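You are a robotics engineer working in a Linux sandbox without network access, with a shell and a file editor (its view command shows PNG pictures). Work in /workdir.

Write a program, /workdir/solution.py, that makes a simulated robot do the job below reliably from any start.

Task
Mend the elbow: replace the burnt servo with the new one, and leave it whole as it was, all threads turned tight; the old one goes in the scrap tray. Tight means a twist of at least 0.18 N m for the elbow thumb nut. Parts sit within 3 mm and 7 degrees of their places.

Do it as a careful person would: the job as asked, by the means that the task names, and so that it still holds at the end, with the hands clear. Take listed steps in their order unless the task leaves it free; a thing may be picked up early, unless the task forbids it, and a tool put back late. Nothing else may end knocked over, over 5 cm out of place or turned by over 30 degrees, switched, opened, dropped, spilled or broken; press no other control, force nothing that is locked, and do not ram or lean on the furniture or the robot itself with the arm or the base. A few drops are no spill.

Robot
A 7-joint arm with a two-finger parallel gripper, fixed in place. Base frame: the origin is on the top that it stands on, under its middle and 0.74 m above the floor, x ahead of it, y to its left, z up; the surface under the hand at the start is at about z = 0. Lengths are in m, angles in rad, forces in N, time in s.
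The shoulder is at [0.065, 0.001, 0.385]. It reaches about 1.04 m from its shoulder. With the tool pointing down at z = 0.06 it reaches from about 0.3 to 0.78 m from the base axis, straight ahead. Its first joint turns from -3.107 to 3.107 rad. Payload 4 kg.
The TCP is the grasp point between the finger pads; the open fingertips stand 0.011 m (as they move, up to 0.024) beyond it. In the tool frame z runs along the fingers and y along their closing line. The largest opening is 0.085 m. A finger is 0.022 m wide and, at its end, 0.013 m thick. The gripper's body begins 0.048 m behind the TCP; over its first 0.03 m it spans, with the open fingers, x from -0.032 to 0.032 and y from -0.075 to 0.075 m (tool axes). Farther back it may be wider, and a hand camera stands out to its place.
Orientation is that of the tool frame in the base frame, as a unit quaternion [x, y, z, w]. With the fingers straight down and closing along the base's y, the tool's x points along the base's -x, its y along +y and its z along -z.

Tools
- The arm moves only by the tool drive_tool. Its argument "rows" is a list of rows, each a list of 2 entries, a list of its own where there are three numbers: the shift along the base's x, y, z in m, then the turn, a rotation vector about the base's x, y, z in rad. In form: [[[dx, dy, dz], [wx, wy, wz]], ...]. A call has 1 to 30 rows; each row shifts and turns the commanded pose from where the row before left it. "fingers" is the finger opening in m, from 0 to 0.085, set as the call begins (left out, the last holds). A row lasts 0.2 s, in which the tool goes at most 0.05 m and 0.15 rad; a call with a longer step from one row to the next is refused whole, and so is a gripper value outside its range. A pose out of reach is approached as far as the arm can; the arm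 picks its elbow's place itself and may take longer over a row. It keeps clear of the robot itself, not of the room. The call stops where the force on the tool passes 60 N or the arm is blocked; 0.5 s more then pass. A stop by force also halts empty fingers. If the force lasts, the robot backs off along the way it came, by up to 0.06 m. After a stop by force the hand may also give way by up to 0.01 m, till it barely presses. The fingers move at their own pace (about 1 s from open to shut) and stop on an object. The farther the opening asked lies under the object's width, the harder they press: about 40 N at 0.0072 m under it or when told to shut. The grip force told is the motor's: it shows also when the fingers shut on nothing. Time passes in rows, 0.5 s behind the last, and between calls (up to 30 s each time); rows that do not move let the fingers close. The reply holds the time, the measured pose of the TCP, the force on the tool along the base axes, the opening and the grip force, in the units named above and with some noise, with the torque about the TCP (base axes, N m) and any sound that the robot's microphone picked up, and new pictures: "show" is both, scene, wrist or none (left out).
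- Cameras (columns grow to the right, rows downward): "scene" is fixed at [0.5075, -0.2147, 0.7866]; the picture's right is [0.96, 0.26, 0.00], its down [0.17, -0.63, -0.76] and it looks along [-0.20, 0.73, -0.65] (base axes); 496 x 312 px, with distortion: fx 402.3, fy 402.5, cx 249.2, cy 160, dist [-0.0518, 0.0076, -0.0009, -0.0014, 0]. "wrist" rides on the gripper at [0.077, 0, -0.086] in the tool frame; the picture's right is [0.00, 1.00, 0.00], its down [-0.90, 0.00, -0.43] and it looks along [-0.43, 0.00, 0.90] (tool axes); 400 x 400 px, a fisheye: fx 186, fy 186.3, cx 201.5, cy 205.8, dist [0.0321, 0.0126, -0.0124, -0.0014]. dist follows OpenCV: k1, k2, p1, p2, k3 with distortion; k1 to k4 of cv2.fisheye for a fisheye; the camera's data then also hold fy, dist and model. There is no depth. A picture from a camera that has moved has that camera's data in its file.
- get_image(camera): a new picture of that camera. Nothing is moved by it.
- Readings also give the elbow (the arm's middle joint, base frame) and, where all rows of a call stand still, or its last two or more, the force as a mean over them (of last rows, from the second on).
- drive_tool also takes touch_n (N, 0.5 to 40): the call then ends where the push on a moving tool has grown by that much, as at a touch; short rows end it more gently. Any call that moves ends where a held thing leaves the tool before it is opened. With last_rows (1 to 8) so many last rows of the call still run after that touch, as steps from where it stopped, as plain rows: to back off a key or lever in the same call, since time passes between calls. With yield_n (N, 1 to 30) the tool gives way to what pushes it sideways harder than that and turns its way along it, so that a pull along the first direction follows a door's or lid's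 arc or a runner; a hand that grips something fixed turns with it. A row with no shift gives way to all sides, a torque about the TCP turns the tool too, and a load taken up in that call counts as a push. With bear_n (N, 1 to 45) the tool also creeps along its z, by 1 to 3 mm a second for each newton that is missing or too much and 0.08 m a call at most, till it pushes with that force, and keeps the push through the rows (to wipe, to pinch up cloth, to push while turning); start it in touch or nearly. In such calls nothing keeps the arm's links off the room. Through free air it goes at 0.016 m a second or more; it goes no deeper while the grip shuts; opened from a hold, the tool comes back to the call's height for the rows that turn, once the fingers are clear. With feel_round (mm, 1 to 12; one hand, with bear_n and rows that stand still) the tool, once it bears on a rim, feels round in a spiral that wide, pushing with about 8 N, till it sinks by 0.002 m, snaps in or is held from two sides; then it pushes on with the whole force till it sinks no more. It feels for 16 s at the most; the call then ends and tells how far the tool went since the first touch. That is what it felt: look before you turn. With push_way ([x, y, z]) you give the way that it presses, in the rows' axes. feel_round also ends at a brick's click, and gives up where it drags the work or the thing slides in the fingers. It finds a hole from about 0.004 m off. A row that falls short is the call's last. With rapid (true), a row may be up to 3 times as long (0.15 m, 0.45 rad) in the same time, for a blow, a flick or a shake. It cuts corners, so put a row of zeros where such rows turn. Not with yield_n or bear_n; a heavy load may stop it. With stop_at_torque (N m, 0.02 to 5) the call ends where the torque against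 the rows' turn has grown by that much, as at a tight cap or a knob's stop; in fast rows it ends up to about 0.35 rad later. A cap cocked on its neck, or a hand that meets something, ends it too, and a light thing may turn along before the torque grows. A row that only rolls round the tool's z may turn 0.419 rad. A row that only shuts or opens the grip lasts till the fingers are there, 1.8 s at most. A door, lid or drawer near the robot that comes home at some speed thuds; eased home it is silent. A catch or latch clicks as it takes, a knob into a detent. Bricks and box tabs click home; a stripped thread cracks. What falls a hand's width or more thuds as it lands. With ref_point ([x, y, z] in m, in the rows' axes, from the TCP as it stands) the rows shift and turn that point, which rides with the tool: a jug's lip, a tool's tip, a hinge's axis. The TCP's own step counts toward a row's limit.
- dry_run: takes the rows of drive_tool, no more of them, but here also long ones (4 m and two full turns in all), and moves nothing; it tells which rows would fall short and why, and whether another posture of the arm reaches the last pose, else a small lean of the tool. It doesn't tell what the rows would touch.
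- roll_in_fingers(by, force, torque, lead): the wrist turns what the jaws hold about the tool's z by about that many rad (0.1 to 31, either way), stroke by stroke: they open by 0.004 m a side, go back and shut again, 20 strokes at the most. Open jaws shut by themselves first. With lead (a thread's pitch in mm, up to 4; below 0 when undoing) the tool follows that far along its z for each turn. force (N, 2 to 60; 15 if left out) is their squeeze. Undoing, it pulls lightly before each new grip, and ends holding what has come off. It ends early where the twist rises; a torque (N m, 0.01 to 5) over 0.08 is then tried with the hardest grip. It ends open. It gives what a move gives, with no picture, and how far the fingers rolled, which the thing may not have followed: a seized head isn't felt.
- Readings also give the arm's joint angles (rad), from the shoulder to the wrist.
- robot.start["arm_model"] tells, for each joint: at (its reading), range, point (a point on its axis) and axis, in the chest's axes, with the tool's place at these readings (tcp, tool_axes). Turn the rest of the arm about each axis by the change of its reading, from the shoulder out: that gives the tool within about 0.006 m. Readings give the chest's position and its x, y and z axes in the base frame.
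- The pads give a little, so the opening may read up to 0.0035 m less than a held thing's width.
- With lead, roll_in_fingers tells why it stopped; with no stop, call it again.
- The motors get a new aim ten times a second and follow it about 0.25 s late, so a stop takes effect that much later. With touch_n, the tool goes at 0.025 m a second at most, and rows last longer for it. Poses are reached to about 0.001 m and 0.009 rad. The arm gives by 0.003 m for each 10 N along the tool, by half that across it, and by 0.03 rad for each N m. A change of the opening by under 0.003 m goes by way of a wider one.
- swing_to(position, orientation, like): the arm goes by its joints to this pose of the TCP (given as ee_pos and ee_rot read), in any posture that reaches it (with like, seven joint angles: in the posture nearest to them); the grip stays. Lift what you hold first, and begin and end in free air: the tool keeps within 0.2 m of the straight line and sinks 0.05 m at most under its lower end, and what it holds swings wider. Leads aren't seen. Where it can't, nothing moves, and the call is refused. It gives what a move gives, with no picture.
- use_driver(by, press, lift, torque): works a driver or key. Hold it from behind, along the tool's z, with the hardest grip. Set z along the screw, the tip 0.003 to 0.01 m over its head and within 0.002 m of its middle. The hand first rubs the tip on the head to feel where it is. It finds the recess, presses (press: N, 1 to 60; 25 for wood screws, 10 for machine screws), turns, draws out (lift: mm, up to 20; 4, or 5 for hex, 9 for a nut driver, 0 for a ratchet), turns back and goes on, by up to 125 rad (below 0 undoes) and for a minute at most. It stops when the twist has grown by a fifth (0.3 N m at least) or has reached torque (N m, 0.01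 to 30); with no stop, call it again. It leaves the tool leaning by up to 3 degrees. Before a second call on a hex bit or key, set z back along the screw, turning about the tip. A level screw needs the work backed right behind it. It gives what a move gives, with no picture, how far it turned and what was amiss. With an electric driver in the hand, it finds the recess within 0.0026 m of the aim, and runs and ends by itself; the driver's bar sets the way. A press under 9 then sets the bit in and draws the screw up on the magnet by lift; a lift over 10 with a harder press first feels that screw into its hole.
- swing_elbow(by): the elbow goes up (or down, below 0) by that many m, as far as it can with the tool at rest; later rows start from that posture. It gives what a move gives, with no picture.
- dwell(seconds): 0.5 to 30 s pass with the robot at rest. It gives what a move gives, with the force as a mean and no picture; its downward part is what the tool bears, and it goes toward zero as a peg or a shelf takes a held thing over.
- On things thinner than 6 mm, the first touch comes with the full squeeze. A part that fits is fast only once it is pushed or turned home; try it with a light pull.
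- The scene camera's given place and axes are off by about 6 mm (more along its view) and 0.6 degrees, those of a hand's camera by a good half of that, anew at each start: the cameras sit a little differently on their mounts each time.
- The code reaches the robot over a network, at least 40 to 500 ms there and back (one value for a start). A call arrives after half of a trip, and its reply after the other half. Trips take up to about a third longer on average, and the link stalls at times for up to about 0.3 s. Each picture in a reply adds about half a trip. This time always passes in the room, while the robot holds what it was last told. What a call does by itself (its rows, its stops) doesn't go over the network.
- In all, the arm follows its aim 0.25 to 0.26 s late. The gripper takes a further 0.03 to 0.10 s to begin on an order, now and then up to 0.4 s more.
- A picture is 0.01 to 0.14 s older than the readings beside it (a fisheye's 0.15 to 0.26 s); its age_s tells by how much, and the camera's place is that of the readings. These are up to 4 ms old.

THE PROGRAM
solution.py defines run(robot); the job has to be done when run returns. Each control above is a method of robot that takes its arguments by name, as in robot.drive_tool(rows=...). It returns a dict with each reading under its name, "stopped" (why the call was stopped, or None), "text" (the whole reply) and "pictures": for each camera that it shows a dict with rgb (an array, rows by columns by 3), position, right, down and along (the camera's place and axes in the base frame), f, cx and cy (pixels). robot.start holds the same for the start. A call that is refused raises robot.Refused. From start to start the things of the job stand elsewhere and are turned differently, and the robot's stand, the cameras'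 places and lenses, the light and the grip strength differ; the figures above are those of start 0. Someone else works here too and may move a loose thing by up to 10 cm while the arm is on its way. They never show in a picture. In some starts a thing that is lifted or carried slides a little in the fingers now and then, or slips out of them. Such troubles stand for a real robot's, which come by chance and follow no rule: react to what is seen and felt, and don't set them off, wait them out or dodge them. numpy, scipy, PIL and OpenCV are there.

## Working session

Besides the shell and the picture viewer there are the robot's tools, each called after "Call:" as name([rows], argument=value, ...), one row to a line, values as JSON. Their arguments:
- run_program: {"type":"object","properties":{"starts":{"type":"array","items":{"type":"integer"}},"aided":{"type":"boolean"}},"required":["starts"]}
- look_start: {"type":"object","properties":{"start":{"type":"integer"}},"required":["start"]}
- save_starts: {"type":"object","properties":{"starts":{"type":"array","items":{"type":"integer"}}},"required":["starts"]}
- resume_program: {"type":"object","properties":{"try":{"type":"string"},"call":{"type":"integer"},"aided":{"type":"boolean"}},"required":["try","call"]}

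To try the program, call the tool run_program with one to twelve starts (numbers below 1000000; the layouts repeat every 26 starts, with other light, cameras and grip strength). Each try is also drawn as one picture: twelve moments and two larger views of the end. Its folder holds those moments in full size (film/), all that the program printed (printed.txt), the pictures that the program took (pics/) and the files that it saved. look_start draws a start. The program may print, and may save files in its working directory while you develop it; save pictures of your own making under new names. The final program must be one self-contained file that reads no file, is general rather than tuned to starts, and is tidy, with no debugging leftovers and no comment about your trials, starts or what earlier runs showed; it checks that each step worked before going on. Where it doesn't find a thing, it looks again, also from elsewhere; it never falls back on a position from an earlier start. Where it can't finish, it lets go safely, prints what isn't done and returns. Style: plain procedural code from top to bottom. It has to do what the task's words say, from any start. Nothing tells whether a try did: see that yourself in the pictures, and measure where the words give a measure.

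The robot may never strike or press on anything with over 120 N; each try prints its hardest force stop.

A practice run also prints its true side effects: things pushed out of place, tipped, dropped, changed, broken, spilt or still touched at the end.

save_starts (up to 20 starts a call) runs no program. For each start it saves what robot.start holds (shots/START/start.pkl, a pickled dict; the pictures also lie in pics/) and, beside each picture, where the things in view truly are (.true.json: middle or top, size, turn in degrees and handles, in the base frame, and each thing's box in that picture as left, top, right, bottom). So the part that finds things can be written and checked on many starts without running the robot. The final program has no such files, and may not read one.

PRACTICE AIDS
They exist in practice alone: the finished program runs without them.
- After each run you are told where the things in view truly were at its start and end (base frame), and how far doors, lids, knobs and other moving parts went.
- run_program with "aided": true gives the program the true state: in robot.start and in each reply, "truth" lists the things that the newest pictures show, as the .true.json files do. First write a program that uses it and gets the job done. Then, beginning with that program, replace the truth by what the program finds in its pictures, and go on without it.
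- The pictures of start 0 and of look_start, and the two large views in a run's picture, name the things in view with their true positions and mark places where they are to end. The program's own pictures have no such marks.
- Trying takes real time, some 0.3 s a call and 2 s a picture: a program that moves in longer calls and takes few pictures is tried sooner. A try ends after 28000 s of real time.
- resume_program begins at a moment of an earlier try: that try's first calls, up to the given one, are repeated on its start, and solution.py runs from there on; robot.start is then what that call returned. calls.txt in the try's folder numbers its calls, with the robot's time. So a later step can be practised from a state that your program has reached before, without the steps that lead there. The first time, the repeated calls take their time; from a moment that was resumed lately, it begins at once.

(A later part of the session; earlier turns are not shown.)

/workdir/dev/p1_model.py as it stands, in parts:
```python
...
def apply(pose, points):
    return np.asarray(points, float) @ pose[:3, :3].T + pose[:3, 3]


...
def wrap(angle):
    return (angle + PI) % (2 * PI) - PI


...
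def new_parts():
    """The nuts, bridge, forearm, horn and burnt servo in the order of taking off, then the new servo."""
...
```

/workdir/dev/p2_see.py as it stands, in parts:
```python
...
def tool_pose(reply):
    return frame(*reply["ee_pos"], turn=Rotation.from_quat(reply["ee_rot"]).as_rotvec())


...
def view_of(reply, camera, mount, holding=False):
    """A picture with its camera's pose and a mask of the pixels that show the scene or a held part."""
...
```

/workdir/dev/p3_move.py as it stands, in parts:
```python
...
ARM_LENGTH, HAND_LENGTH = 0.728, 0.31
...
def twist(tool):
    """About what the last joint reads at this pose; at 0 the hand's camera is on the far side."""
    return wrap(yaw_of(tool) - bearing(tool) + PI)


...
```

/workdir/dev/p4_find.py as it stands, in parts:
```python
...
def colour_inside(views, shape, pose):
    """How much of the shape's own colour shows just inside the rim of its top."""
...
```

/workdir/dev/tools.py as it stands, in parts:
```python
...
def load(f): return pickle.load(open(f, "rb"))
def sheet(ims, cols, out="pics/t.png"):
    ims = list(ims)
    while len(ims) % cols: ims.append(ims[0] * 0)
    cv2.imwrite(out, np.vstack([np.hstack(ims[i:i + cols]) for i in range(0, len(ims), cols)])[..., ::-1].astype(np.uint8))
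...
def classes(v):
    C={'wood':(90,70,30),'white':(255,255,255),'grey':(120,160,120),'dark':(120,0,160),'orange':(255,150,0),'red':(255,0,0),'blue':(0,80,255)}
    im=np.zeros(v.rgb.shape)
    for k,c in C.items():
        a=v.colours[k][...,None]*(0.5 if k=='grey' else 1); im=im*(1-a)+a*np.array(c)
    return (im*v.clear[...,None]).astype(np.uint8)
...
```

```bash
cd /workdir && cat dev/tools.py dev/all.py dev/odd.py dev/ins.py dev/mkresume.py dev/x2.py; nproc; free -g
```

```text
import pickle, glob, json, os, sys, time
np.set_printoptions(suppress=True, linewidth=200)
def load(f): return pickle.load(open(f, "rb"))
def sheet(ims, cols, out="pics/t.png"):
    ims = list(ims)
    while len(ims) % cols: ims.append(ims[0] * 0)
    cv2.imwrite(out, np.vstack([np.hstack(ims[i:i + cols]) for i in range(0, len(ims), cols)])[..., ::-1].astype(np.uint8))
def overlay(view, things, centre, half=45, size=400, others=(), mount=None, draw=True):
    k = size / (2 * half)
    c = project(view, np.array(centre, float), mount)
    M = np.array([[k, 0, -(c[0] - half) * k], [0, k, -(c[1] - half) * k]])
    im = cv2.warpAffine(view.lens["rgb"], M, (size, size), flags=cv2.INTER_CUBIC)
    for shape, pose in things if draw else []:
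        P = apply(pose, edges_of(shape)[0])
        P = P[~hidden(P, camera_pose(view, mount)[:3, 3], [*things, *others])]
        for u in project(view, P, mount):
            u = (u - c + half) * k
            cv2.circle(im, (int(u[0] * 16), int(u[1] * 16)), 14, (0, 255, 0), -1, cv2.LINE_AA, 4)
    return im
def ortho(view, T, z, xr, yr, res, grid=0.005):
    X, Y = np.meshgrid(np.arange(xr[0], xr[1], res), np.arange(yr[1], yr[0], -res))
    uv = project(view, apply(T, np.stack([X, Y, X * 0 + z], -1))).astype(np.float32)
    im = cv2.remap(view.lens["rgb"], uv[..., 0], uv[..., 1], cv2.INTER_CUBIC)
    if grid:
        for x in np.arange(np.ceil(xr[0] / grid) * grid, xr[1], grid):
            for y in np.arange(np.ceil(yr[0] / grid) * grid, yr[1], grid):
                big = abs(x / grid / 4 - round(x / grid / 4)) < 1e-6 and abs(y / grid / 4 - round(y / grid / 4)) < 1e-6
                cv2.circle(im, (int(round((x - xr[0]) / res)), int(round((yr[1] - y) / res))), 2 if big else 1, (0, 0, 255) if big else (0, 200, 0), -1)
    return im

def tpose(t, name=None):
    """truth -> pose of my part frame"""
    n = t["name"]; yaw = np.radians(t["yaw"])
    if "top" in t: return frame(*t["top"][:2], 0, yaw)
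    T = frame(*t["centre"], yaw)
    off = {"horn": (0, 0, -.01), "servo": (0, 0, -.022), "forearm": (-.015, 0, -.012), "bridge": (0, 0, -.005), "nut": (0, 0, -.0075), "leaflet": (0,0,0), "flange": (0,0,0)}
    for k, o in off.items():
        if k in n: return T @ frame(*o)
    return T
SH = {"horn": HORN, "servo": SERVO, "forearm": FOREARM, "bridge": BRIDGE, "nut": NUT, "scrap": TRAY}
def shape_of(n):
    for k, v in SH.items():
        if k in n: return v
def classes(v):
    C={'wood':(90,70,30),'white':(255,255,255),'grey':(120,160,120),'dark':(120,0,160),'orange':(255,150,0),'red':(255,0,0),'blue':(0,80,255)}
    im=np.zeros(v.rgb.shape)
    for k,c in C.items():
        a=v.colours[k][...,None]*(0.5 if k=='grey' else 1); im=im*(1-a)+a*np.array(c)
    return (im*v.clear[...,None]).astype(np.uint8)
ELB = JIG + shifted(SERVO,-.011,0,.022)+shifted(HORN,0,0,.059)+shifted(FOREARM,.05,0,.071)+shifted(BRIDGE,0,0,.084)+shifted(NUT,0,.05,.094)+shifted(NUT,0,-.05,.094)
def err(T, G, sym=2*PI):
    d=(inverse(G)@T); return np.round(np.r_[d[:3,3]*1000, np.degrees((yaw_of(d)+sym/2)%sym-sym/2)],1)
def tru(r,name):
    return [t for t in r if name in t['name']]
import glob as _g
for _f in sorted(_g.glob('/workdir/dev/p[0-9]_*.py')) + ['/workdir/dev/tools.py']: exec(compile(open(_f).read(), _f, 'exec'))
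"""odd.py RUNPREFIX : unusual events in the logs"""
import sys, re, glob
for d in sorted(glob.glob(f"/workdir/runs/{sys.argv[1]}*")):
    L = open(d + "/log.txt").read().split("\n"); print("=====", d.split("/")[-1]); step = ""; last = ""; shown = None; n = 0
    for l in L:
        s = l.strip()
        if l.startswith("> "): step = s; 
        if s.startswith("#"): last = s.split()[0]
        if s.startswith("> insert"): n = 0
        if s.startswith("< watch") : n += 1
        odd = (" False" in s and s.startswith("<")) or s.startswith(("> find", "> note_loss", "Traceback", "< find")) or "Error" in s or (s.startswith("> put_down") and "put_on" in step)
        odd |= s.startswith("< search") and "survey" not in step and "scrap" not in step
        odd |= "STOP" in s and not any(k in s for k in ("force on the tool changed", "come off", "rose to the torque"))
        odd |= bool(re.search("sound|thud|crack|click|heard", s))
        odd |= s.startswith("< insert True") and n > 1
        odd |= "STOP" in s and "'touch_n': 15" in s
        if s.startswith("#") and " F [" in s:
            F = [float(x) for x in s.split(" F [")[1].split("]")[0].split(",")]
            odd |= max(map(abs, F)) > 12
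        if odd:
            if shown != step: print(step); shown = step
            print("   ", last if not s.startswith("#") else "", s[:int(sys.argv[2]) if len(sys.argv) > 2 else 210])
"""ins.py RUNPREFIX : each insertion try: tool z at the stops, and what was seen afterwards"""
import sys, re, glob
for d in sorted(glob.glob(f"/workdir/runs/{sys.argv[1]}*")):
    L = [l.strip() for l in open(d + "/log.txt")]; print("=====", d.split("/")[-1]); inside = after = False
    for s in L:
        if s.startswith("> insert"): inside = True; out = s[9:19].ljust(11); gz = 0
        elif inside and s.startswith("< watch"): gz = float(s.split("[")[1].split("]")[0].split()[2]); out += " |"
        elif inside and "STOP" in s and "drive" in s:
            p = [float(x) for x in s.split("(")[1].split()[:3]]; out += " %.1f" % (p[2] - gz)
        elif s.startswith("< insert"):
            inside = False
            if "True" in s: after = True; out += " IN " + s[14:s.index(" t")]
            elif "|" in out: print(out, "FAIL")
        elif after and s.startswith("< confirm"):
            after = False; print(out, " seen", re.sub(r" t\d\.\d|tilt 0|shares", "", s[s.index("(") - 6:]))
"""mkresume.py RUN CALL body.py -> dev/extra.py : state of RUN at picture CALL, embedded, + body (defines run)"""
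import sys, pickle, zlib, base64
import numpy as np
run, call, body = sys.argv[1], int(sys.argv[2]), sys.argv[3]
sv = pickle.load(open(f"/workdir/runs/{sys.argv[4] if len(sys.argv) > 4 else run}/survey.pkl", "rb"))
st = pickle.load(open(f"/workdir/runs/{run}/c{call:03d}.pkl", "rb"))["_state"]
st.update(margin=sv["margin"].astype(np.float16), unknown=sv["unknown"].astype(np.float16), spots={p.name: p.spot for p in sv["parts"]})
blob = base64.b64encode(zlib.compress(pickle.dumps(st))).decode()
open("/workdir/dev/extra.py", "w").write(f'''
_BLOB = "{blob}"
def resumed(robot, n={call}):
    import pickle, zlib, base64
    st = pickle.loads(zlib.decompress(base64.b64decode(_BLOB)))
    job = SimpleNamespace(robot=robot, parts=new_parts(), mount=st["mount"], jig=st["jig"], tray=st["tray"], held=None, grip=st["grip"],
                          margin=st["margin"].astype(float), unknown=st["unknown"].astype(float).round(3))
    for p in job.parts:
        p.pose, p.spot = st["poses"][p.name], st["spots"][p.name]
        if p.name == st["held"]: job.held = p
    take_reply(job, robot.start)
    job.width = st.get("width") or robot.start["gripper_width"]
    _L.job, _L.n = job, n
    return job
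''' + open(body).read())
def run(robot):
    job = resumed(robot)
    for part, limits in zip(job.parts[:2], ((), (0.45, 0.6, 0.8, 1.1, 1.5))):
        close_in(job, part)
        set_fingers(job, 0); set_fingers(job, 0)
        def state(tag):
            r = job.robot.drive_tool(rows=[STILL] * 4, show="wrist")
            _log(tag, "hand yaw %.1f" % np.degrees(yaw_of(tool_pose(r))), r["wrist_torque"], _true(part))
        state("T0")
        if not limits:
            for k in range(14):
                job.robot.drive_tool(rows=[[[0, 0, 0], [0, 0, -0.004]]] * 3)
                state("TIGHTEN")
            for k in range(30):
                job.robot.drive_tool(rows=[[[0, 0, 0], [0, 0, 0.004]]] * 3)
                state("UNDO")
        for t in limits:
            _log("LIMIT", t, roll(job, by=3, force=15, torque=t, lead=1)[-300:].replace("\n", " | "))
            state("AFTER")
        take_reply(job, job.robot.drive_tool(rows=[STILL], fingers=0.045))
        rise(job, 0.2)
2
               total        used        free      shared  buff/cache   available
Mem:               3           0           3           0           0           3
Swap:              0           0           0
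```

```bash
cd /workdir && python3 dev/odd.py 018 | cut -c1-220 | head -90
```

```text
===== 018_start0
> put_on new servo
    #159 < insert False (-198.8 43.3 22.3 y-176.1 t0.2)
    #159 > put_down new servo
> put_on forearm
    #257 < insert False (50.0 0.5 92.4 y-0.0 t0.1)
    #257 > put_down forearm
    #281 < watch False grip [-0.4  0.1 28.5] [ 2.2 -0.1] (50.5 1.2 88.4 y-0.4 t1.7) TRUE (51.5 1.3 87.0 y0.1 t0.0) tilt 4 shares [0.66] 0.8
    #281 < insert False (50.5 1.2 88.4 y-0.4 t1.7)
    #281 > put_down forearm
> put_on bridge
    #337 < insert True (0.7 0.5 84.9 y-0.1 t0.2)
> put_on back nut
    #370 < confirm back nut False (161.4 130.4 0.0 y-0.0 t0.0) TRUE (190.8 86.4 0.5 y178.1 t0.0) tilt 0 shares [0.02]
    #370 < search back nut True (191.9 86.0 0.0 y-6.9 t0.0) TRUE (190.8 86.4 0.5 y178.1 t0.0) tilt 0 shares [0.91]
    #371 < pick_up False grip [ 0.  -0.  26.5] [-0. -0.] (162.2 130.8 120.5 y0.0 t0.1)  shares [0.91] 0
    #386 < watch False grip [ 0.5  0.4 22.9] [0.  0.1] (1.7 51.1 118.9 y-29.9 t0.3) TRUE (0.6 51.4 119.5 y151.1 t0.0) tilt 1 shares [0.73] 0.74
    #386 < insert False (1.7 51.1 118.9 y-29.9 t0.3)
    #386 > put_down back nut
===== 018_start14
> put_on bridge
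    #215 < confirm bridge False (179.0 -120.9 -0.0 y-89.9 t0.0) TRUE (215.0 -171.6 -0.3 y-89.9 t0.1) tilt 0 shares [0.01]
    #216 > find bridge
    #219 < search bridge True (214.9 -173.1 0.0 y-89.8 t0.1) TRUE (215.0 -171.6 -0.3 y-89.9 t0.1) tilt 0 shares [0.88]
    #219 < find bridge None (214.9 -173.1 0.0 y-89.8 t0.1) TRUE (215.0 -171.6 -0.3 y-89.9 t0.1) tilt 0 shares [0.88]
    #219 < pick_up False grip [-0.  0. 26.] [-0.  0.] (178.7 -121.7 193.5 y-77.6 t0.1)  shares [0.88] 0
===== 018_start15
===== 018_start16
===== 018_start18
> take_off front nut
     #35 t287 drive 10  (50.0 180.9 168.8 y90.2 t0.6) F [0.0, 0.8, 0.4] w0.2 q7 1.83 el 0.55  heard: thud
     #36 t288 drive 6 {'touch_n': 4} (49.8 180.5 168.8 y90.3 t0.6) F [-0.4, 0.0, 0.1] w0.2 q7 1.83 el 0.55 STOP stopped in row 1: the held thing left the tool; the commanded pose is
    #36 > note_loss front nut
    #37 > find front nut
    #40 < search front nut True (114.8 365.5 -0.0 y88.0 t0.0) TRUE (48.3 180.8 0.4 y69.0 t0.0) tilt 0 shares [0.46]
    #40 < find front nut None (114.8 365.5 -0.0 y88.0 t0.0) TRUE (48.3 180.8 0.4 y69.0 t0.0) tilt 0 shares [0.46]
> take_off horn
    #118 < confirm horn False (249.0 -119.6 -0.2 y0.6 t0.4) TRUE (248.4 -118.1 -0.3 y-3.0 t0.0) tilt 0 shares [0.66]
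    #118 < confirm horn False (249.0 -119.6 -0.2 y0.6 t0.4) TRUE (248.4 -118.1 -0.3 y-3.0 t0.0) tilt 0 shares [0.7]
    #118 < confirm horn False (249.0 -119.6 -0.2 y0.6 t0.4) TRUE (248.4 -118.1 -0.3 y-3.0 t0.0) tilt 0 shares [0.3]
    #118 < search horn False (249.0 -119.6 -0.2 y0.6 t0.4) TRUE (248.4 -118.1 -0.3 y-3.0 t0.0) tilt 0 shares [0.3]
    #118 > find horn
    #121 < search horn False (249.0 -119.6 -0.2 y0.6 t0.4) TRUE (248.4 -118.1 -0.3 y-3.0 t0.0) tilt 0 shares []
    #124 < search horn True (370.1 152.0 -0.0 y-6.2 t0.0) TRUE (248.4 -118.1 -0.3 y-3.0 t0.0) tilt 0 shares [0.87]
    #124 < find horn None (370.1 152.0 -0.0 y-6.2 t0.0) TRUE (248.4 -118.1 -0.3 y-3.0 t0.0) tilt 0 shares [0.87]
> put_on new servo
    #155 < insert False (185.2 -19.7 22.5 y143.4 t0.3)
    #155 > put_down new servo
> put_on horn
    #192 < confirm horn False (370.1 152.0 -0.0 y-6.2 t0.0) TRUE (248.4 -118.1 -0.3 y-3.0 t0.0) tilt 0 shares [0.15, 0.14]
    #192 < confirm horn False (370.1 152.0 -0.0 y-6.2 t0.0) TRUE (248.4 -118.1 -0.3 y-3.0 t0.0) tilt 0 shares [0.41]
    #192 < search horn False (370.1 152.0 -0.0 y-6.2 t0.0) TRUE (248.4 -118.1 -0.3 y-3.0 t0.0) tilt 0 shares [0.41]
    #193 > find horn
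    #196 < search horn False (370.1 152.0 -0.0 y-6.2 t0.0) TRUE (248.4 -118.1 -0.3 y-3.0 t0.0) tilt 0 shares []
    #199 < confirm horn False (370.1 152.0 -0.0 y-6.2 t0.0) TRUE (248.4 -118.1 -0.3 y-3.0 t0.0) tilt 0 shares [0.29]
    #199 < search horn False (370.1 152.0 -0.0 y-6.2 t0.0) TRUE (248.4 -118.1 -0.3 y-3.0 t0.0) tilt 0 shares [0.29]
    #201 < search horn True (248.6 -118.3 0.0 y-3.8 t0.0) TRUE (248.4 -118.1 -0.3 y-3.0 t0.0) tilt 0 shares [0.89]
    #201 < find horn None (248.6 -118.3 0.0 y-3.8 t0.0) TRUE (248.4 -118.1 -0.3 y-3.0 t0.0) tilt 0 shares [0.89]
    #201 < pick_up False grip [ 0. -0. 26.] [-0.  0.] (370.4 153.0 323.7 y66.2 t0.1)  shares [0.89] 0
> put_on front nut
    #274 < confirm front nut False (114.8 365.5 -0.0 y88.0 t0.0) TRUE (48.3 180.8 0.4 y69.0 t0.0) tilt 0 shares [0.0]
    #274 < search front nut True (49.3 180.3 0.0 y85.7 t0.0) TRUE (48.3 180.8 0.4 y69.0 t0.0) tilt 0 shares [0.86]
    #274 < pick_up False grip [ 0.   0.  26.5] [-0.  0.] (116.0 367.4 251.1 y87.9 t3.0)  shares [0.86] 0
> put_on back nut
    #325 < insert True (-0.2 50.4 100.0 y45.0 t0.3)
===== 018_start24
> scrap burnt servo
    #126 < confirm burnt servo False (-11.0 0.0 22.0 y-0.0 t0.0) TRUE (-12.0 0.2 22.1 y0.0 t0.1) tilt 0 shares [0.56]
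    #126 < confirm burnt servo False (-11.0 0.0 22.0 y-0.0 t0.0) TRUE (-12.0 0.2 22.1 y0.0 t0.1) tilt 0 shares [0.46, 0.33]
    #126 < confirm burnt servo False (-11.0 0.0 22.0 y-0.0 t0.0) TRUE (-12.0 0.2 22.1 y0.0 t0.1) tilt 0 shares [0.85]
    #126 < confirm burnt servo False (-11.0 0.0 22.0 y-0.0 t0.0) TRUE (-12.0 0.2 22.1 y0.0 t0.1) tilt 0 shares [0.83]
    #126 < confirm burnt servo False (-11.0 0.0 22.0 y-0.0 t0.0) TRUE (-12.0 0.2 22.1 y0.0 t0.1) tilt 0 shares [0.46]
    #126 < search burnt servo False (-11.0 0.0 22.0 y-0.0 t0.0) TRUE (-12.0 0.2 22.1 y0.0 t0.1) tilt 0 shares [0.46]
    #127 > find burnt servo
    #132 < find burnt servo None (-10.8 0.2 21.7 y0.2 t0.2) TRUE (-12.0 0.2 22.1 y0.0 t0.1) tilt 0 shares [0.56]
    #132 < pick_up False grip [-0. -0. 42.] [-0.  0.] (-10.9 2.3 309.5 y89.1 t0.3)  shares [0.56] 0
    #152 < confirm burnt servo False (219.3 80.6 3.5 y179.6 t0.2) TRUE (220.0 80.3 3.9 y179.0 t0.1) tilt 0 shares [0.4]
    #152 < search burnt servo False (219.3 80.6 3.5 y179.6 t0.2) TRUE (220.0 80.3 3.9 y179.0 t0.1) tilt 0 shares [0.4]
> put_on new servo
    #158 < pick_up False grip [-0.  0. 42.] [-0. -0.] (-270.7 129.7 142.3 y75.5 t0.4)  shares [0.65] 0
    #165 < pick_up False grip [-0.  0. 42.] [-0. -0.] (-279.0 135.2 120.6 y75.3 t0.2)  shares [0.74] 0
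    #179 < insert False (-35.9 12.7 67.8 y-28.2 t0.3)
    #179 > put_down new servo
    #201 < insert False (30.4 109.3 131.9 y0.3 t0.2)
    #201 > put_down new servo
> put_on horn
    #245 < insert False (-0.2 -3.4 94.5 y0.3 t0.3)
    #245 > put_down horn
    #281 < insert True (-0.6 -1.8 60.0 y0.2 t0.4)
> put_on forearm
```

```bash
cd /workdir && cat > /tmp/a.py <<'EOF'
exec(open('dev/all.py').read())
ims=[]
for run,c,name in [("018_start18",118,"horn"),("018_start24",126,"burnt servo"),("018_start24",152,"burnt servo"),("018_start18",40,"front nut")]:
    r=load(f"runs/{run}/c{c:03d}.pkl"); st=r["_state"]
    v=view_of(r,"wrist",st["mount"])
    ims+= [r["pictures"]["wrist"]["rgb"], classes(v)]
    p=[p for p in new_parts() if p.name==name][0]
    print(name, colour_inside([v],p.shape,st["poses"][name]))
sheet(ims,4)
EOF
python3 /tmp/a.py
```

```text
horn 0.47114775
burnt servo 0.29207098
burnt servo 0.9408966
front nut 0.0
```

View /workdir/pics/t.png

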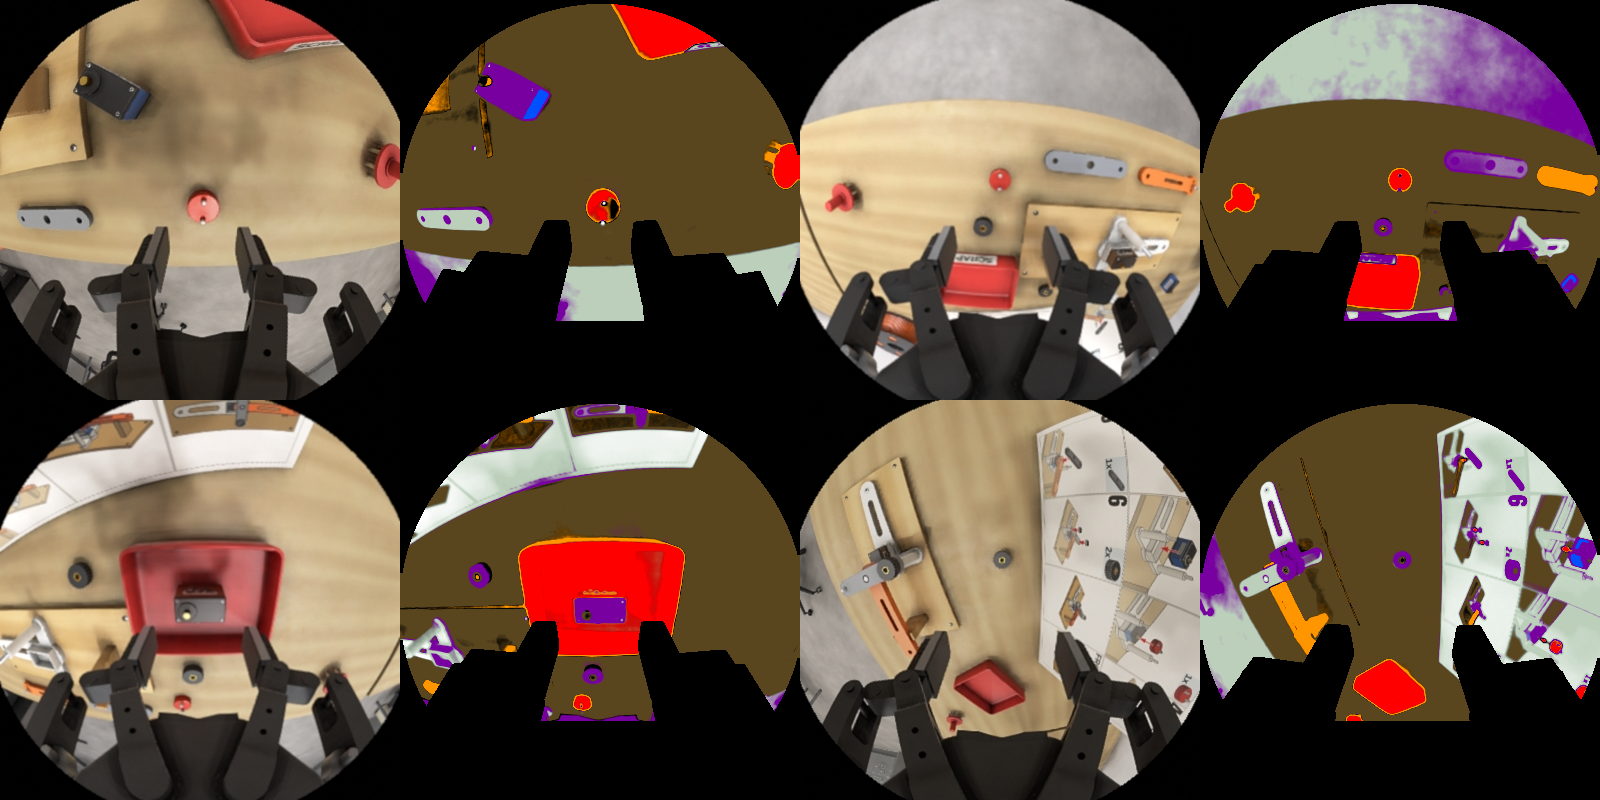

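```bash
cd /workdir && grep -n "" runs/018_start24/log.txt | sed -n '/#120 /,/#132 /p' | cut -c1-250; echo ......; sed -n '/#153 /,/#203 /p' runs/018_start24/log.txt | cut -c1-230 | head -75
```

```text
165:    #120 t613 drive 1 {'fingers': 0.045} (189.3 -100.4 25.0 y93.5 t0.3) F [-0.1, 0.5, -0.1] w44.7 q7 -1.10 el 0.49  mean force: [0.1, 0.07, 0.16]
166:    #121 t614 drive 5  (188.3 -99.6 75.0 y93.5 t0.2) F [0.0, 0.5, 1.6] w44.7 q7 -1.10 el 0.52  
167:    #122 t615 drive 1 {'show': 'wrist'} (188.2 -99.6 75.0 y93.5 t0.3) F [0.4, -0.4, -0.2] w44.7 q7 -1.10 el 0.52  
168:    < confirm horn True (189.6 -100.5 0.0 y1.2 t0.0) TRUE (189.0 -99.7 0.1 y1.0 t0.1) tilt 0 shares [0.88]
169:> scrap burnt servo
170:  > pick_up burnt servo
171:    #124 t617 drive 1 {'fingers': 0.062} (188.2 -99.6 75.0 y93.5 t0.3) F [0.3, 0.1, 0.3] w61.9 q7 -1.10 el 0.52  mean force: [0.11, 0.01, 0.15]
172:    #125 t618 drive 2  (188.5 -96.7 147.0 y93.5 t0.2) F [-0.3, 0.2, 0.4] w61.9 q7 -1.12 el 0.56  
173:    #126 t619 drive 1 {'show': 'wrist'} (188.6 -96.9 146.6 y93.5 t0.3) F [0.1, -0.9, 0.6] w61.9 q7 -1.12 el 0.56  
174:    < confirm burnt servo False (-11.0 0.0 22.0 y-0.0 t0.0) TRUE (-12.0 0.2 22.1 y0.0 t0.1) tilt 0 shares [0.56]
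175:    < confirm burnt servo False (-11.0 0.0 22.0 y-0.0 t0.0) TRUE (-12.0 0.2 22.1 y0.0 t0.1) tilt 0 shares [0.46, 0.33]
176:    < confirm burnt servo False (-11.0 0.0 22.0 y-0.0 t0.0) TRUE (-12.0 0.2 22.1 y0.0 t0.1) tilt 0 shares [0.85]
177:    < confirm burnt servo False (-11.0 0.0 22.0 y-0.0 t0.0) TRUE (-12.0 0.2 22.1 y0.0 t0.1) tilt 0 shares [0.83]
178:    < confirm burnt servo False (-11.0 0.0 22.0 y-0.0 t0.0) TRUE (-12.0 0.2 22.1 y0.0 t0.1) tilt 0 shares [0.46]
179:    < search burnt servo False (-11.0 0.0 22.0 y-0.0 t0.0) TRUE (-12.0 0.2 22.1 y0.0 t0.1) tilt 0 shares [0.46]
180:    #127 t622 drive 1  (190.1 -98.6 181.6 y93.5 t0.2) F [0.1, 0.2, 0.2] w61.9 q7 -1.14 el 0.57  
181:    > find burnt servo
182:      #128 t623 drive 1  (189.8 -99.7 218.1 y93.5 t0.3) F [-1.6, 0.5, -0.3] w61.9 q7 -1.15 el 0.59  
183:      #129 t626 drive 12  (-11.6 -4.4 218.1 y179.2 t0.1) F [0.8, -0.8, 0.4] w61.9 q7 0.15 el 0.74  
184:      #130 t627 drive 3  (-12.9 -2.1 351.3 y179.1 t0.4) F [0.6, -1.0, -0.1] w61.9 q7 0.10 el 0.77  
185:      #131 t628 drive 1  (-10.8 2.7 351.5 y179.1 t0.3) F [-0.4, 0.2, -0.5] w61.9 q7 0.09 el 0.77  
186:      #132 t629 drive 1 {'show': 'wrist'} (-10.9 2.5 351.5 y179.1 t0.3) F [-0.4, -0.1, 0.4] w61.9 q7 0.09 el 0.77  
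......
    #153 dry would fall short: row 5 (row 5: joint 4 at its end (1 is at the shoulder); short by 0.006 m and 0.017 rad; another posture of the arm reaches the last pose)
    #155 t674 drive 1 {'fingers': 0.062} (219.8 78.4 93.2 y-91.0 t0.6) F [-0.9, -0.3, 0.6] w61.9 q7 1.34 el 0.51  mean force: [0.1, 0.08, -0.24]
    #156 t675 drive 2  (218.5 80.9 183.0 y-91.0 t0.6) F [-1.0, -0.3, 0.7] w61.9 q7 1.35 el 0.55  
    #157 t678 drive 12  (-270.8 130.0 185.4 y-14.5 t0.4) F [-0.1, 0.0, -0.4] w61.9 q7 1.72 el 0.78  
    #158 t679 drive 1 {'show': 'wrist'} (-270.9 129.8 184.3 y-14.5 t0.4) F [-0.4, 0.7, 0.1] w61.9 q7 1.72 el 0.78  
    < confirm new servo True (-274.1 132.2 -0.0 y75.5 t0.1) TRUE (-277.1 133.1 0.2 y74.0 t0.1) tilt 0 shares [0.65]
  < pick_up False grip [-0.  0. 42.] [-0. -0.] (-270.7 129.7 142.3 y75.5 t0.4)  shares [0.65] 0
  > pick_up new servo
    #159 dry would fall short: row 10 (row 10: joint 4 at its end (1 is at the shoulder); short by 0.05 m and 0.0 rad; another posture of the arm reaches the last pose)
    #161 t680 drive 1 {'fingers': 0.062} (-270.8 129.8 184.4 y-14.5 t0.4) F [0.4, 0.2, 0.2] w61.9 q7 1.72 el 0.78  mean force: [0.36, 0.06, 0.04]
    #162 t682 drive 1  (-274.3 132.6 183.5 y-14.5 t0.2) F [-0.9, -0.4, 0.5] w61.9 q7 1.71 el 0.77  
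    #163 t686 drive 5 {'touch_n': 4} (-277.3 135.3 99.7 y-14.6 t0.6) F [0.2, 0.4, -0.2] w61.9 q7 0.61 el 0.51  
    #164 t687 drive 1 {'show': 'wrist'} (-277.3 135.0 99.8 y-14.6 t0.5) F [0.2, 0.7, 0.2] w61.9 q7 0.61 el 0.51  
    < confirm new servo True (-275.9 132.5 -0.0 y74.2 t0.1) TRUE (-277.1 133.1 0.2 y74.0 t0.1) tilt 0 shares [0.74]
    #165 t688 drive 2  (-278.9 135.1 162.6 y-14.7 t0.2) F [-0.1, 0.5, -0.8] w61.9 q7 0.74 el 0.57  
  < pick_up False grip [-0.  0. 42.] [-0. -0.] (-279.0 135.2 120.6 y75.3 t0.2)  shares [0.74] 0
  > pick_up new servo
    #167 t689 drive 1 {'fingers': 0.062} (-279.3 135.2 162.2 y-14.6 t0.4) F [1.0, -1.1, 0.0] w61.9 q7 0.74 el 0.57  mean force: [0.26, 0.1, 0.43]
    #168 t695 drive 25  (-274.6 130.3 162.3 y163.9 t0.4) F [-0.1, -0.1, 0.5] w61.9 q7 -2.09 el 0.72  
    #169 t698 drive 4 {'touch_n': 4} (-274.1 131.5 101.0 y164.0 t0.4) F [-0.1, -0.4, 0.3] w61.9 q7 -2.51 el 0.65  
    #170 t699 drive 1 {'show': 'wrist'} (-274.0 131.4 101.3 y164.0 t0.4) F [-0.3, 0.1, -0.9] w61.9 q7 -2.52 el 0.65  
    < confirm new servo True (-275.5 132.2 -0.0 y74.1 t0.1) TRUE (-277.1 133.1 0.2 y74.0 t0.1) tilt 0 shares [0.86]
    #171 t700 drive 1  (-274.2 130.4 77.5 y164.2 t0.5) F [0.7, -0.6, -0.7] w61.9 q7 -2.56 el 0.47  
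    #172 t703 drive 9 {'touch_n': 4} (-276.7 133.5 41.2 y164.1 t0.4) F [0.5, 0.0, -0.5] w61.9 q7 -2.58 el 0.35  
    #173 t703 drive 1 {'show': 'wrist'} (-276.9 133.5 41.3 y164.1 t0.3) F [0.8, 0.7, -0.4] w61.9 q7 -2.59 el 0.35  
    < confirm new servo True (-275.5 132.6 -0.0 y74.0 t0.1) TRUE (-277.1 133.1 0.2 y74.0 t0.1) tilt 0 shares [0.82]
    < confirm new servo True (-275.5 132.4 -0.0 y74.0 t0.1) TRUE (-277.1 133.1 0.2 y74.0 t0.1) tilt 0 shares [0.86]
    #174 t706 drive 1 {'fingers': 0} (-276.8 133.5 41.5 y164.1 t0.3) F [-1.0, -0.8, -0.1] w44.9 q7 -2.59 el 0.35  mean force: [-0.03, 0.04, -0.05]
    #175 t706 drive 1 {'show': 'wrist'} (-276.8 133.5 41.5 y164.1 t0.3) F [-0.4, -0.4, 0.7] w44.9 q7 -2.59 el 0.35  
    #176 t709 drive 8 {'touch_n': 15} (-276.2 133.0 64.3 y164.1 t0.4) F [0.8, -0.1, -1.0] w44.9 q7 -2.58 el 0.38  
  < pick_up True grip [ 1.6 -0.1 41.5] [-0.1  0.4] (-274.9 132.6 22.8 y73.7 t0.3)  shares [0.86] 0.8
  > insert new servo
    #177 t710 drive 2  (-276.2 132.4 108.4 y164.1 t0.3) F [-0.2, 0.1, -1.2] w44.9 q7 -2.56 el 0.44  
    #178 t717 drive 30  (-70.9 32.1 110.8 y24.3 t0.2) F [-0.6, -0.6, -0.7] w44.9 q7 2.26 el 0.39  
    #179 t719 drive 9  (-35.1 14.1 109.3 y62.1 t0.1) F [-0.5, -0.7, 0.2] w44.9 q7 3.06 el 0.36  out of reach, approached as far as the arm can: row 6 (row 6: joint 7 at its end (1 is at the shoulder); short by 0.006 m and 0.105 ra
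  < insert False (-35.9 12.7 67.8 y-28.2 t0.3)
  > put_down new servo
    < free_spot new servo (30.0 110.0 0.0 y-0.0 t0.0)
    #181 t722 drive 2  (-35.3 13.9 171.2 y62.0 t0.3) F [0.7, 0.0, -0.9] w44.9 q7 3.06 el 0.41  
    #182 t730 drive 30  (8.9 79.6 168.5 y-159.2 t0.5) F [0.2, 0.5, -1.4] w44.9 q7 -0.72 el 0.53  
    #183 t733 drive 15  (31.8 112.5 169.8 y90.6 t0.7) F [0.0, -0.7, -0.8] w44.9 q7 -2.51 el 0.59  
    #184 t738 drive 6 {'touch_n': 4} (30.8 112.7 66.9 y90.6 t0.7) F [0.7, 0.5, -0.8] w44.9 q7 -2.59 el 0.53  
    #185 t739 drive 1 {'show': 'wrist'} (30.9 112.6 67.4 y90.6 t0.7) F [-0.3, -0.2, 0.0] w44.9 q7 -2.59 el 0.54  
    < watch True grip [ 1.3 -0.9 40.7] [-0.1  0.5] (31.4 111.6 26.7 y0.4 t0.3) TRUE (31.0 112.2 26.0 y0.0 t0.1) tilt 0 shares [0.73] 0.81
    #186 t743 drive 19 {'touch_n': 2.5} (29.2 111.9 41.3 y90.6 t0.7) F [0.2, 0.0, -0.2] w44.9 q7 -2.62 el 0.52 STOP stopped in row 14: the force on the tool changed by as much as was ask 
    #187 t744 drive 1 {'fingers': 0.062} (29.2 112.0 41.3 y90.6 t0.7) F [-0.1, -0.4, -0.5] w62.1 q7 -2.62 el 0.52  mean force: [-0.24, 0.01, 0.24]
    #188 t746 drive 5  (28.7 111.1 91.7 y90.6 t0.7) F [0.1, -0.3, 0.4] w62.1 q7 -2.58 el 0.55  
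    #189 t747 drive 1 {'show': 'wrist'} (28.9 111.3 90.9 y90.6 t0.7) F [1.0, -0.6, -0.5] w62.1 q7 -2.58 el 0.55  
    < confirm new servo True (29.9 110.8 0.0 y0.5 t0.0) TRUE (28.9 111.2 -0.0 y0.0 t0.1) tilt 0 shares [0.81]
  > pick_up new servo
    #191 t748 drive 1 {'fingers': 0.062} (28.8 111.3 90.9 y90.6 t0.7) F [0.6, 0.0, 0.1] w62.1 q7 -2.58 el 0.55  mean force: [0.11, 0.05, 0.03]
    #192 t749 drive 1  (27.7 111.1 100.4 y90.6 t0.7) F [0.4, 0.3, 0.5] w62.1 q7 -2.57 el 0.56  
    #193 t750 drive 1  (30.0 111.4 101.6 y90.0 t0.4) F [-0.2, 0.5, -0.1] w62.1 q7 -2.58 el 0.56  
    #194 t750 drive 1 {'show': 'wrist'} (29.8 111.6 101.3 y90.1 t0.4) F [-0.8, 0.1, 1.0] w62.1 q7 -2.58 el 0.56  
    < confirm new servo True (30.2 110.6 0.0 y0.3 t0.0) TRUE (28.9 111.2 -0.0 y0.0 t0.1) tilt 0 shares [0.8]
    #195 t752 drive 1  (29.6 111.5 75.8 y90.1 t0.5) F [0.6, 0.4, 0.1] w62.1 q7 -2.60 el 0.54  
    #196 t754 drive 9 {'touch_n': 4} (31.7 109.8 41.4 y90.1 t0.5) F [-0.9, -0.3, 0.9] w62.1 q7 -2.62 el 0.52  
    #197 t755 drive 1 {'show': 'wrist'} (31.9 109.7 41.9 y90.1 t0.4) F [0.4, 0.9, -0.6] w62.1 q7 -2.62 el 0.52  
    < confirm new servo True (30.2 111.0 0.0 y0.7 t0.0) TRUE (28.9 111.2 -0.0 y0.0 t0.1) tilt 0 shares [0.8]
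    < confirm new servo True (30.2 110.8 0.0 y0.5 t0.0) TRUE (28.9 111.2 -0.0 y0.0 t0.1) tilt 0 shares [0.79]
    #198 t757 drive 1 {'fingers': 0} (31.9 109.9 42.2 y90.1 t0.4) F [-0.6, 0.0, 1.0] w44.6 q7 -2.62 el 0.52  mean force: [0.01, 0.02, 0.15]
    #199 t758 drive 1 {'show': 'wrist'} (31.9 109.9 42.2 y90.1 t0.4) F [-0.2, -0.5, -0.3] w44.6 q7 -2.62 el 0.52  
    #200 t760 drive 8 {'touch_n': 15} (31.8 110.7 64.8 y90.1 t0.4) F [-0.5, 0.1, -0.1] w44.6 q7 -2.61 el 0.54  
  < pick_up True grip [-1.3  1.2 42.4] [0.2 0.5] (30.3 112.0 22.4 y0.4 t0.2)  shares [0.79] 0.67
  > insert new servo
    #201 t762 drive 3  (32.0 108.1 174.3 y90.0 t0.4) F [0.9, -0.2, -0.6] w44.6 q7 -2.51 el 0.59  
  < insert False (30.4 109.3 131.9 y0.3 t0.2)
  > put_down new servo
    < free_spot new servo (10.0 110.0 0.0 y-0.0 t0.0)
    #203 t764 drive 1  (10.7 110.9 173.9 y89.7 t0.3) F [0.3, 0.7, -1.0] w44.6 q7 -2.57 el 0.61  
```

```bash
cd /workdir && cat > /tmp/a.py <<'EOF'
exec(open('dev/all.py').read())
for run in sorted(glob.glob("runs/018_*")):
    out=[]
    for f in sorted(glob.glob(run+"/c*.pkl")):
        r=load(f); T=tool_pose(r); e=np.array(r["elbow"])
        w=apply(T,[0,0,-HAND_LENGTH]); b=np.arctan2(w[1],w[0]-0.06)
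        off=-(e[0]-0.06)*np.sin(b)+e[1]*np.cos(b)
        out.append("%s:%d/%.1f"%(f[-7:-4],off*100,wrap(r["joint angles"][6]-twist(T))))
    print(run, " ".join(out[::3]))
EOF
python3 /tmp/a.py
```

```text
runs/018_start0 002:-2/-0.1 008:7/0.3 014:-5/-0.2 032:-20/-0.9 046:-2/-0.1 059:-2/-0.1 071:-9/-0.5 082:-2/-0.1 092:-2/-0.1 106:-9/-0.5 116:-5/-0.7 129:-8/-0.6 141:0/0.0 158:-13/-1.9 173:-5/-0.1 183:-7/-0.5 199:-3/-0.7 213:-8/-0.4 223:-7/-0.3 240:-1/-0.1 262:-9/-0.2 274:-8/-0.3 286:-8/-0.3 298:-8/-0.3 312:-2/-0.1 322:-2/-0.1 340:-9/-0.5 350:4/0.3 370:0/-0.0 381:-3/-0.1 395:2/0.2 405:1/0.2
runs/018_start14 003:3/0.2 009:-7/-0.2 015:-1/-0.0 033:-2/-0.1 046:0/0.0 058:0/-0.0 070:0/-0.0 081:4/0.2 091:3/0.1 105:2/0.1 115:9/0.8 127:2/0.1 139:11/0.7 150:2/0.1 168:-5/-0.3 178:-2/-0.1 193:0/0.1 207:0/0.0 219:0/-0.0 229:0/0.0 246:0/0.0 256:0/0.0 274:-4/-0.2 291:0/-0.0
runs/018_start15 003:0/0.0 009:-13/-0.4 015:0/0.0 033:-16/-0.7 047:-1/-0.0 060:1/0.6 072:5/0.4 083:-1/-0.0 093:0/0.0 107:6/0.4 117:5/0.5 130:5/0.5 142:0/0.1 152:-3/0.5 170:7/0.5 180:6/0.5 196:0/-0.0 210:0/0.0 220:-1/-0.0 237:6/0.4 247:2/0.2 265:0/0.6 282:15/0.7
runs/018_start16 003:-1/-0.0 009:8/0.3 015:-3/-0.2 033:-20/-0.9 046:-2/-0.1 058:-3/-0.1 070:2/0.2 081:-4/-0.2 091:-3/-0.2 105:3/0.2 115:1/0.3 128:3/0.3 140:0/0.0 151:0/-0.0 169:3/0.4 179:4/0.4 195:-1/-0.0 209:-2/-0.1 219:-2/-0.1 236:-3/-0.4 246:-2/-0.2 264:-1/-0.0 281:9/0.5
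runs/018_start18 002:-1/-0.0 008:9/0.3 014:3/0.1 032:-1/-0.0 048:0/0.0 061:4/0.2 071:0/-0.0 085:1/0.1 095:2/0.1 107:2/0.1 118:7/0.5 129:1/0.0 139:3/0.3 152:-13/-0.6 164:-2/-0.1 174:-9/-0.5 192:-2/-0.1 201:-2/-0.1 211:-6/-0.4 229:-2/-0.1 239:-2/-0.1 254:-1/-0.1 268:-2/-0.1 283:-2/-0.1 300:0/0.0 310:2/0.2 331:0/0.0
runs/018_start24 003:0/0.0 009:-6/-0.2 015:7/0.4 033:-16/-0.7 047:0/0.1 059:0/0.1 071:7/0.5 082:0/0.1 092:1/0.1 108:9/0.5 118:6/0.3 132:2/0.1 142:6/0.5 158:-8/-0.6 173:-31/-1.7 189:-20/-0.8 199:-20/-0.8 214:-20/-0.8 224:-21/-1.0 240:-12/-0.4 256:-14/-0.5 266:-13/-0.5 284:-20/-0.8 295:-26/-1.3 311:-26/-1.2 321:-22/-0.9 336:-21/-0.8 350:-19/-0.8 360:-16/-0.7 380:3/0.1 393:4/0.2 405:4/0.3 422:11/0.6
```

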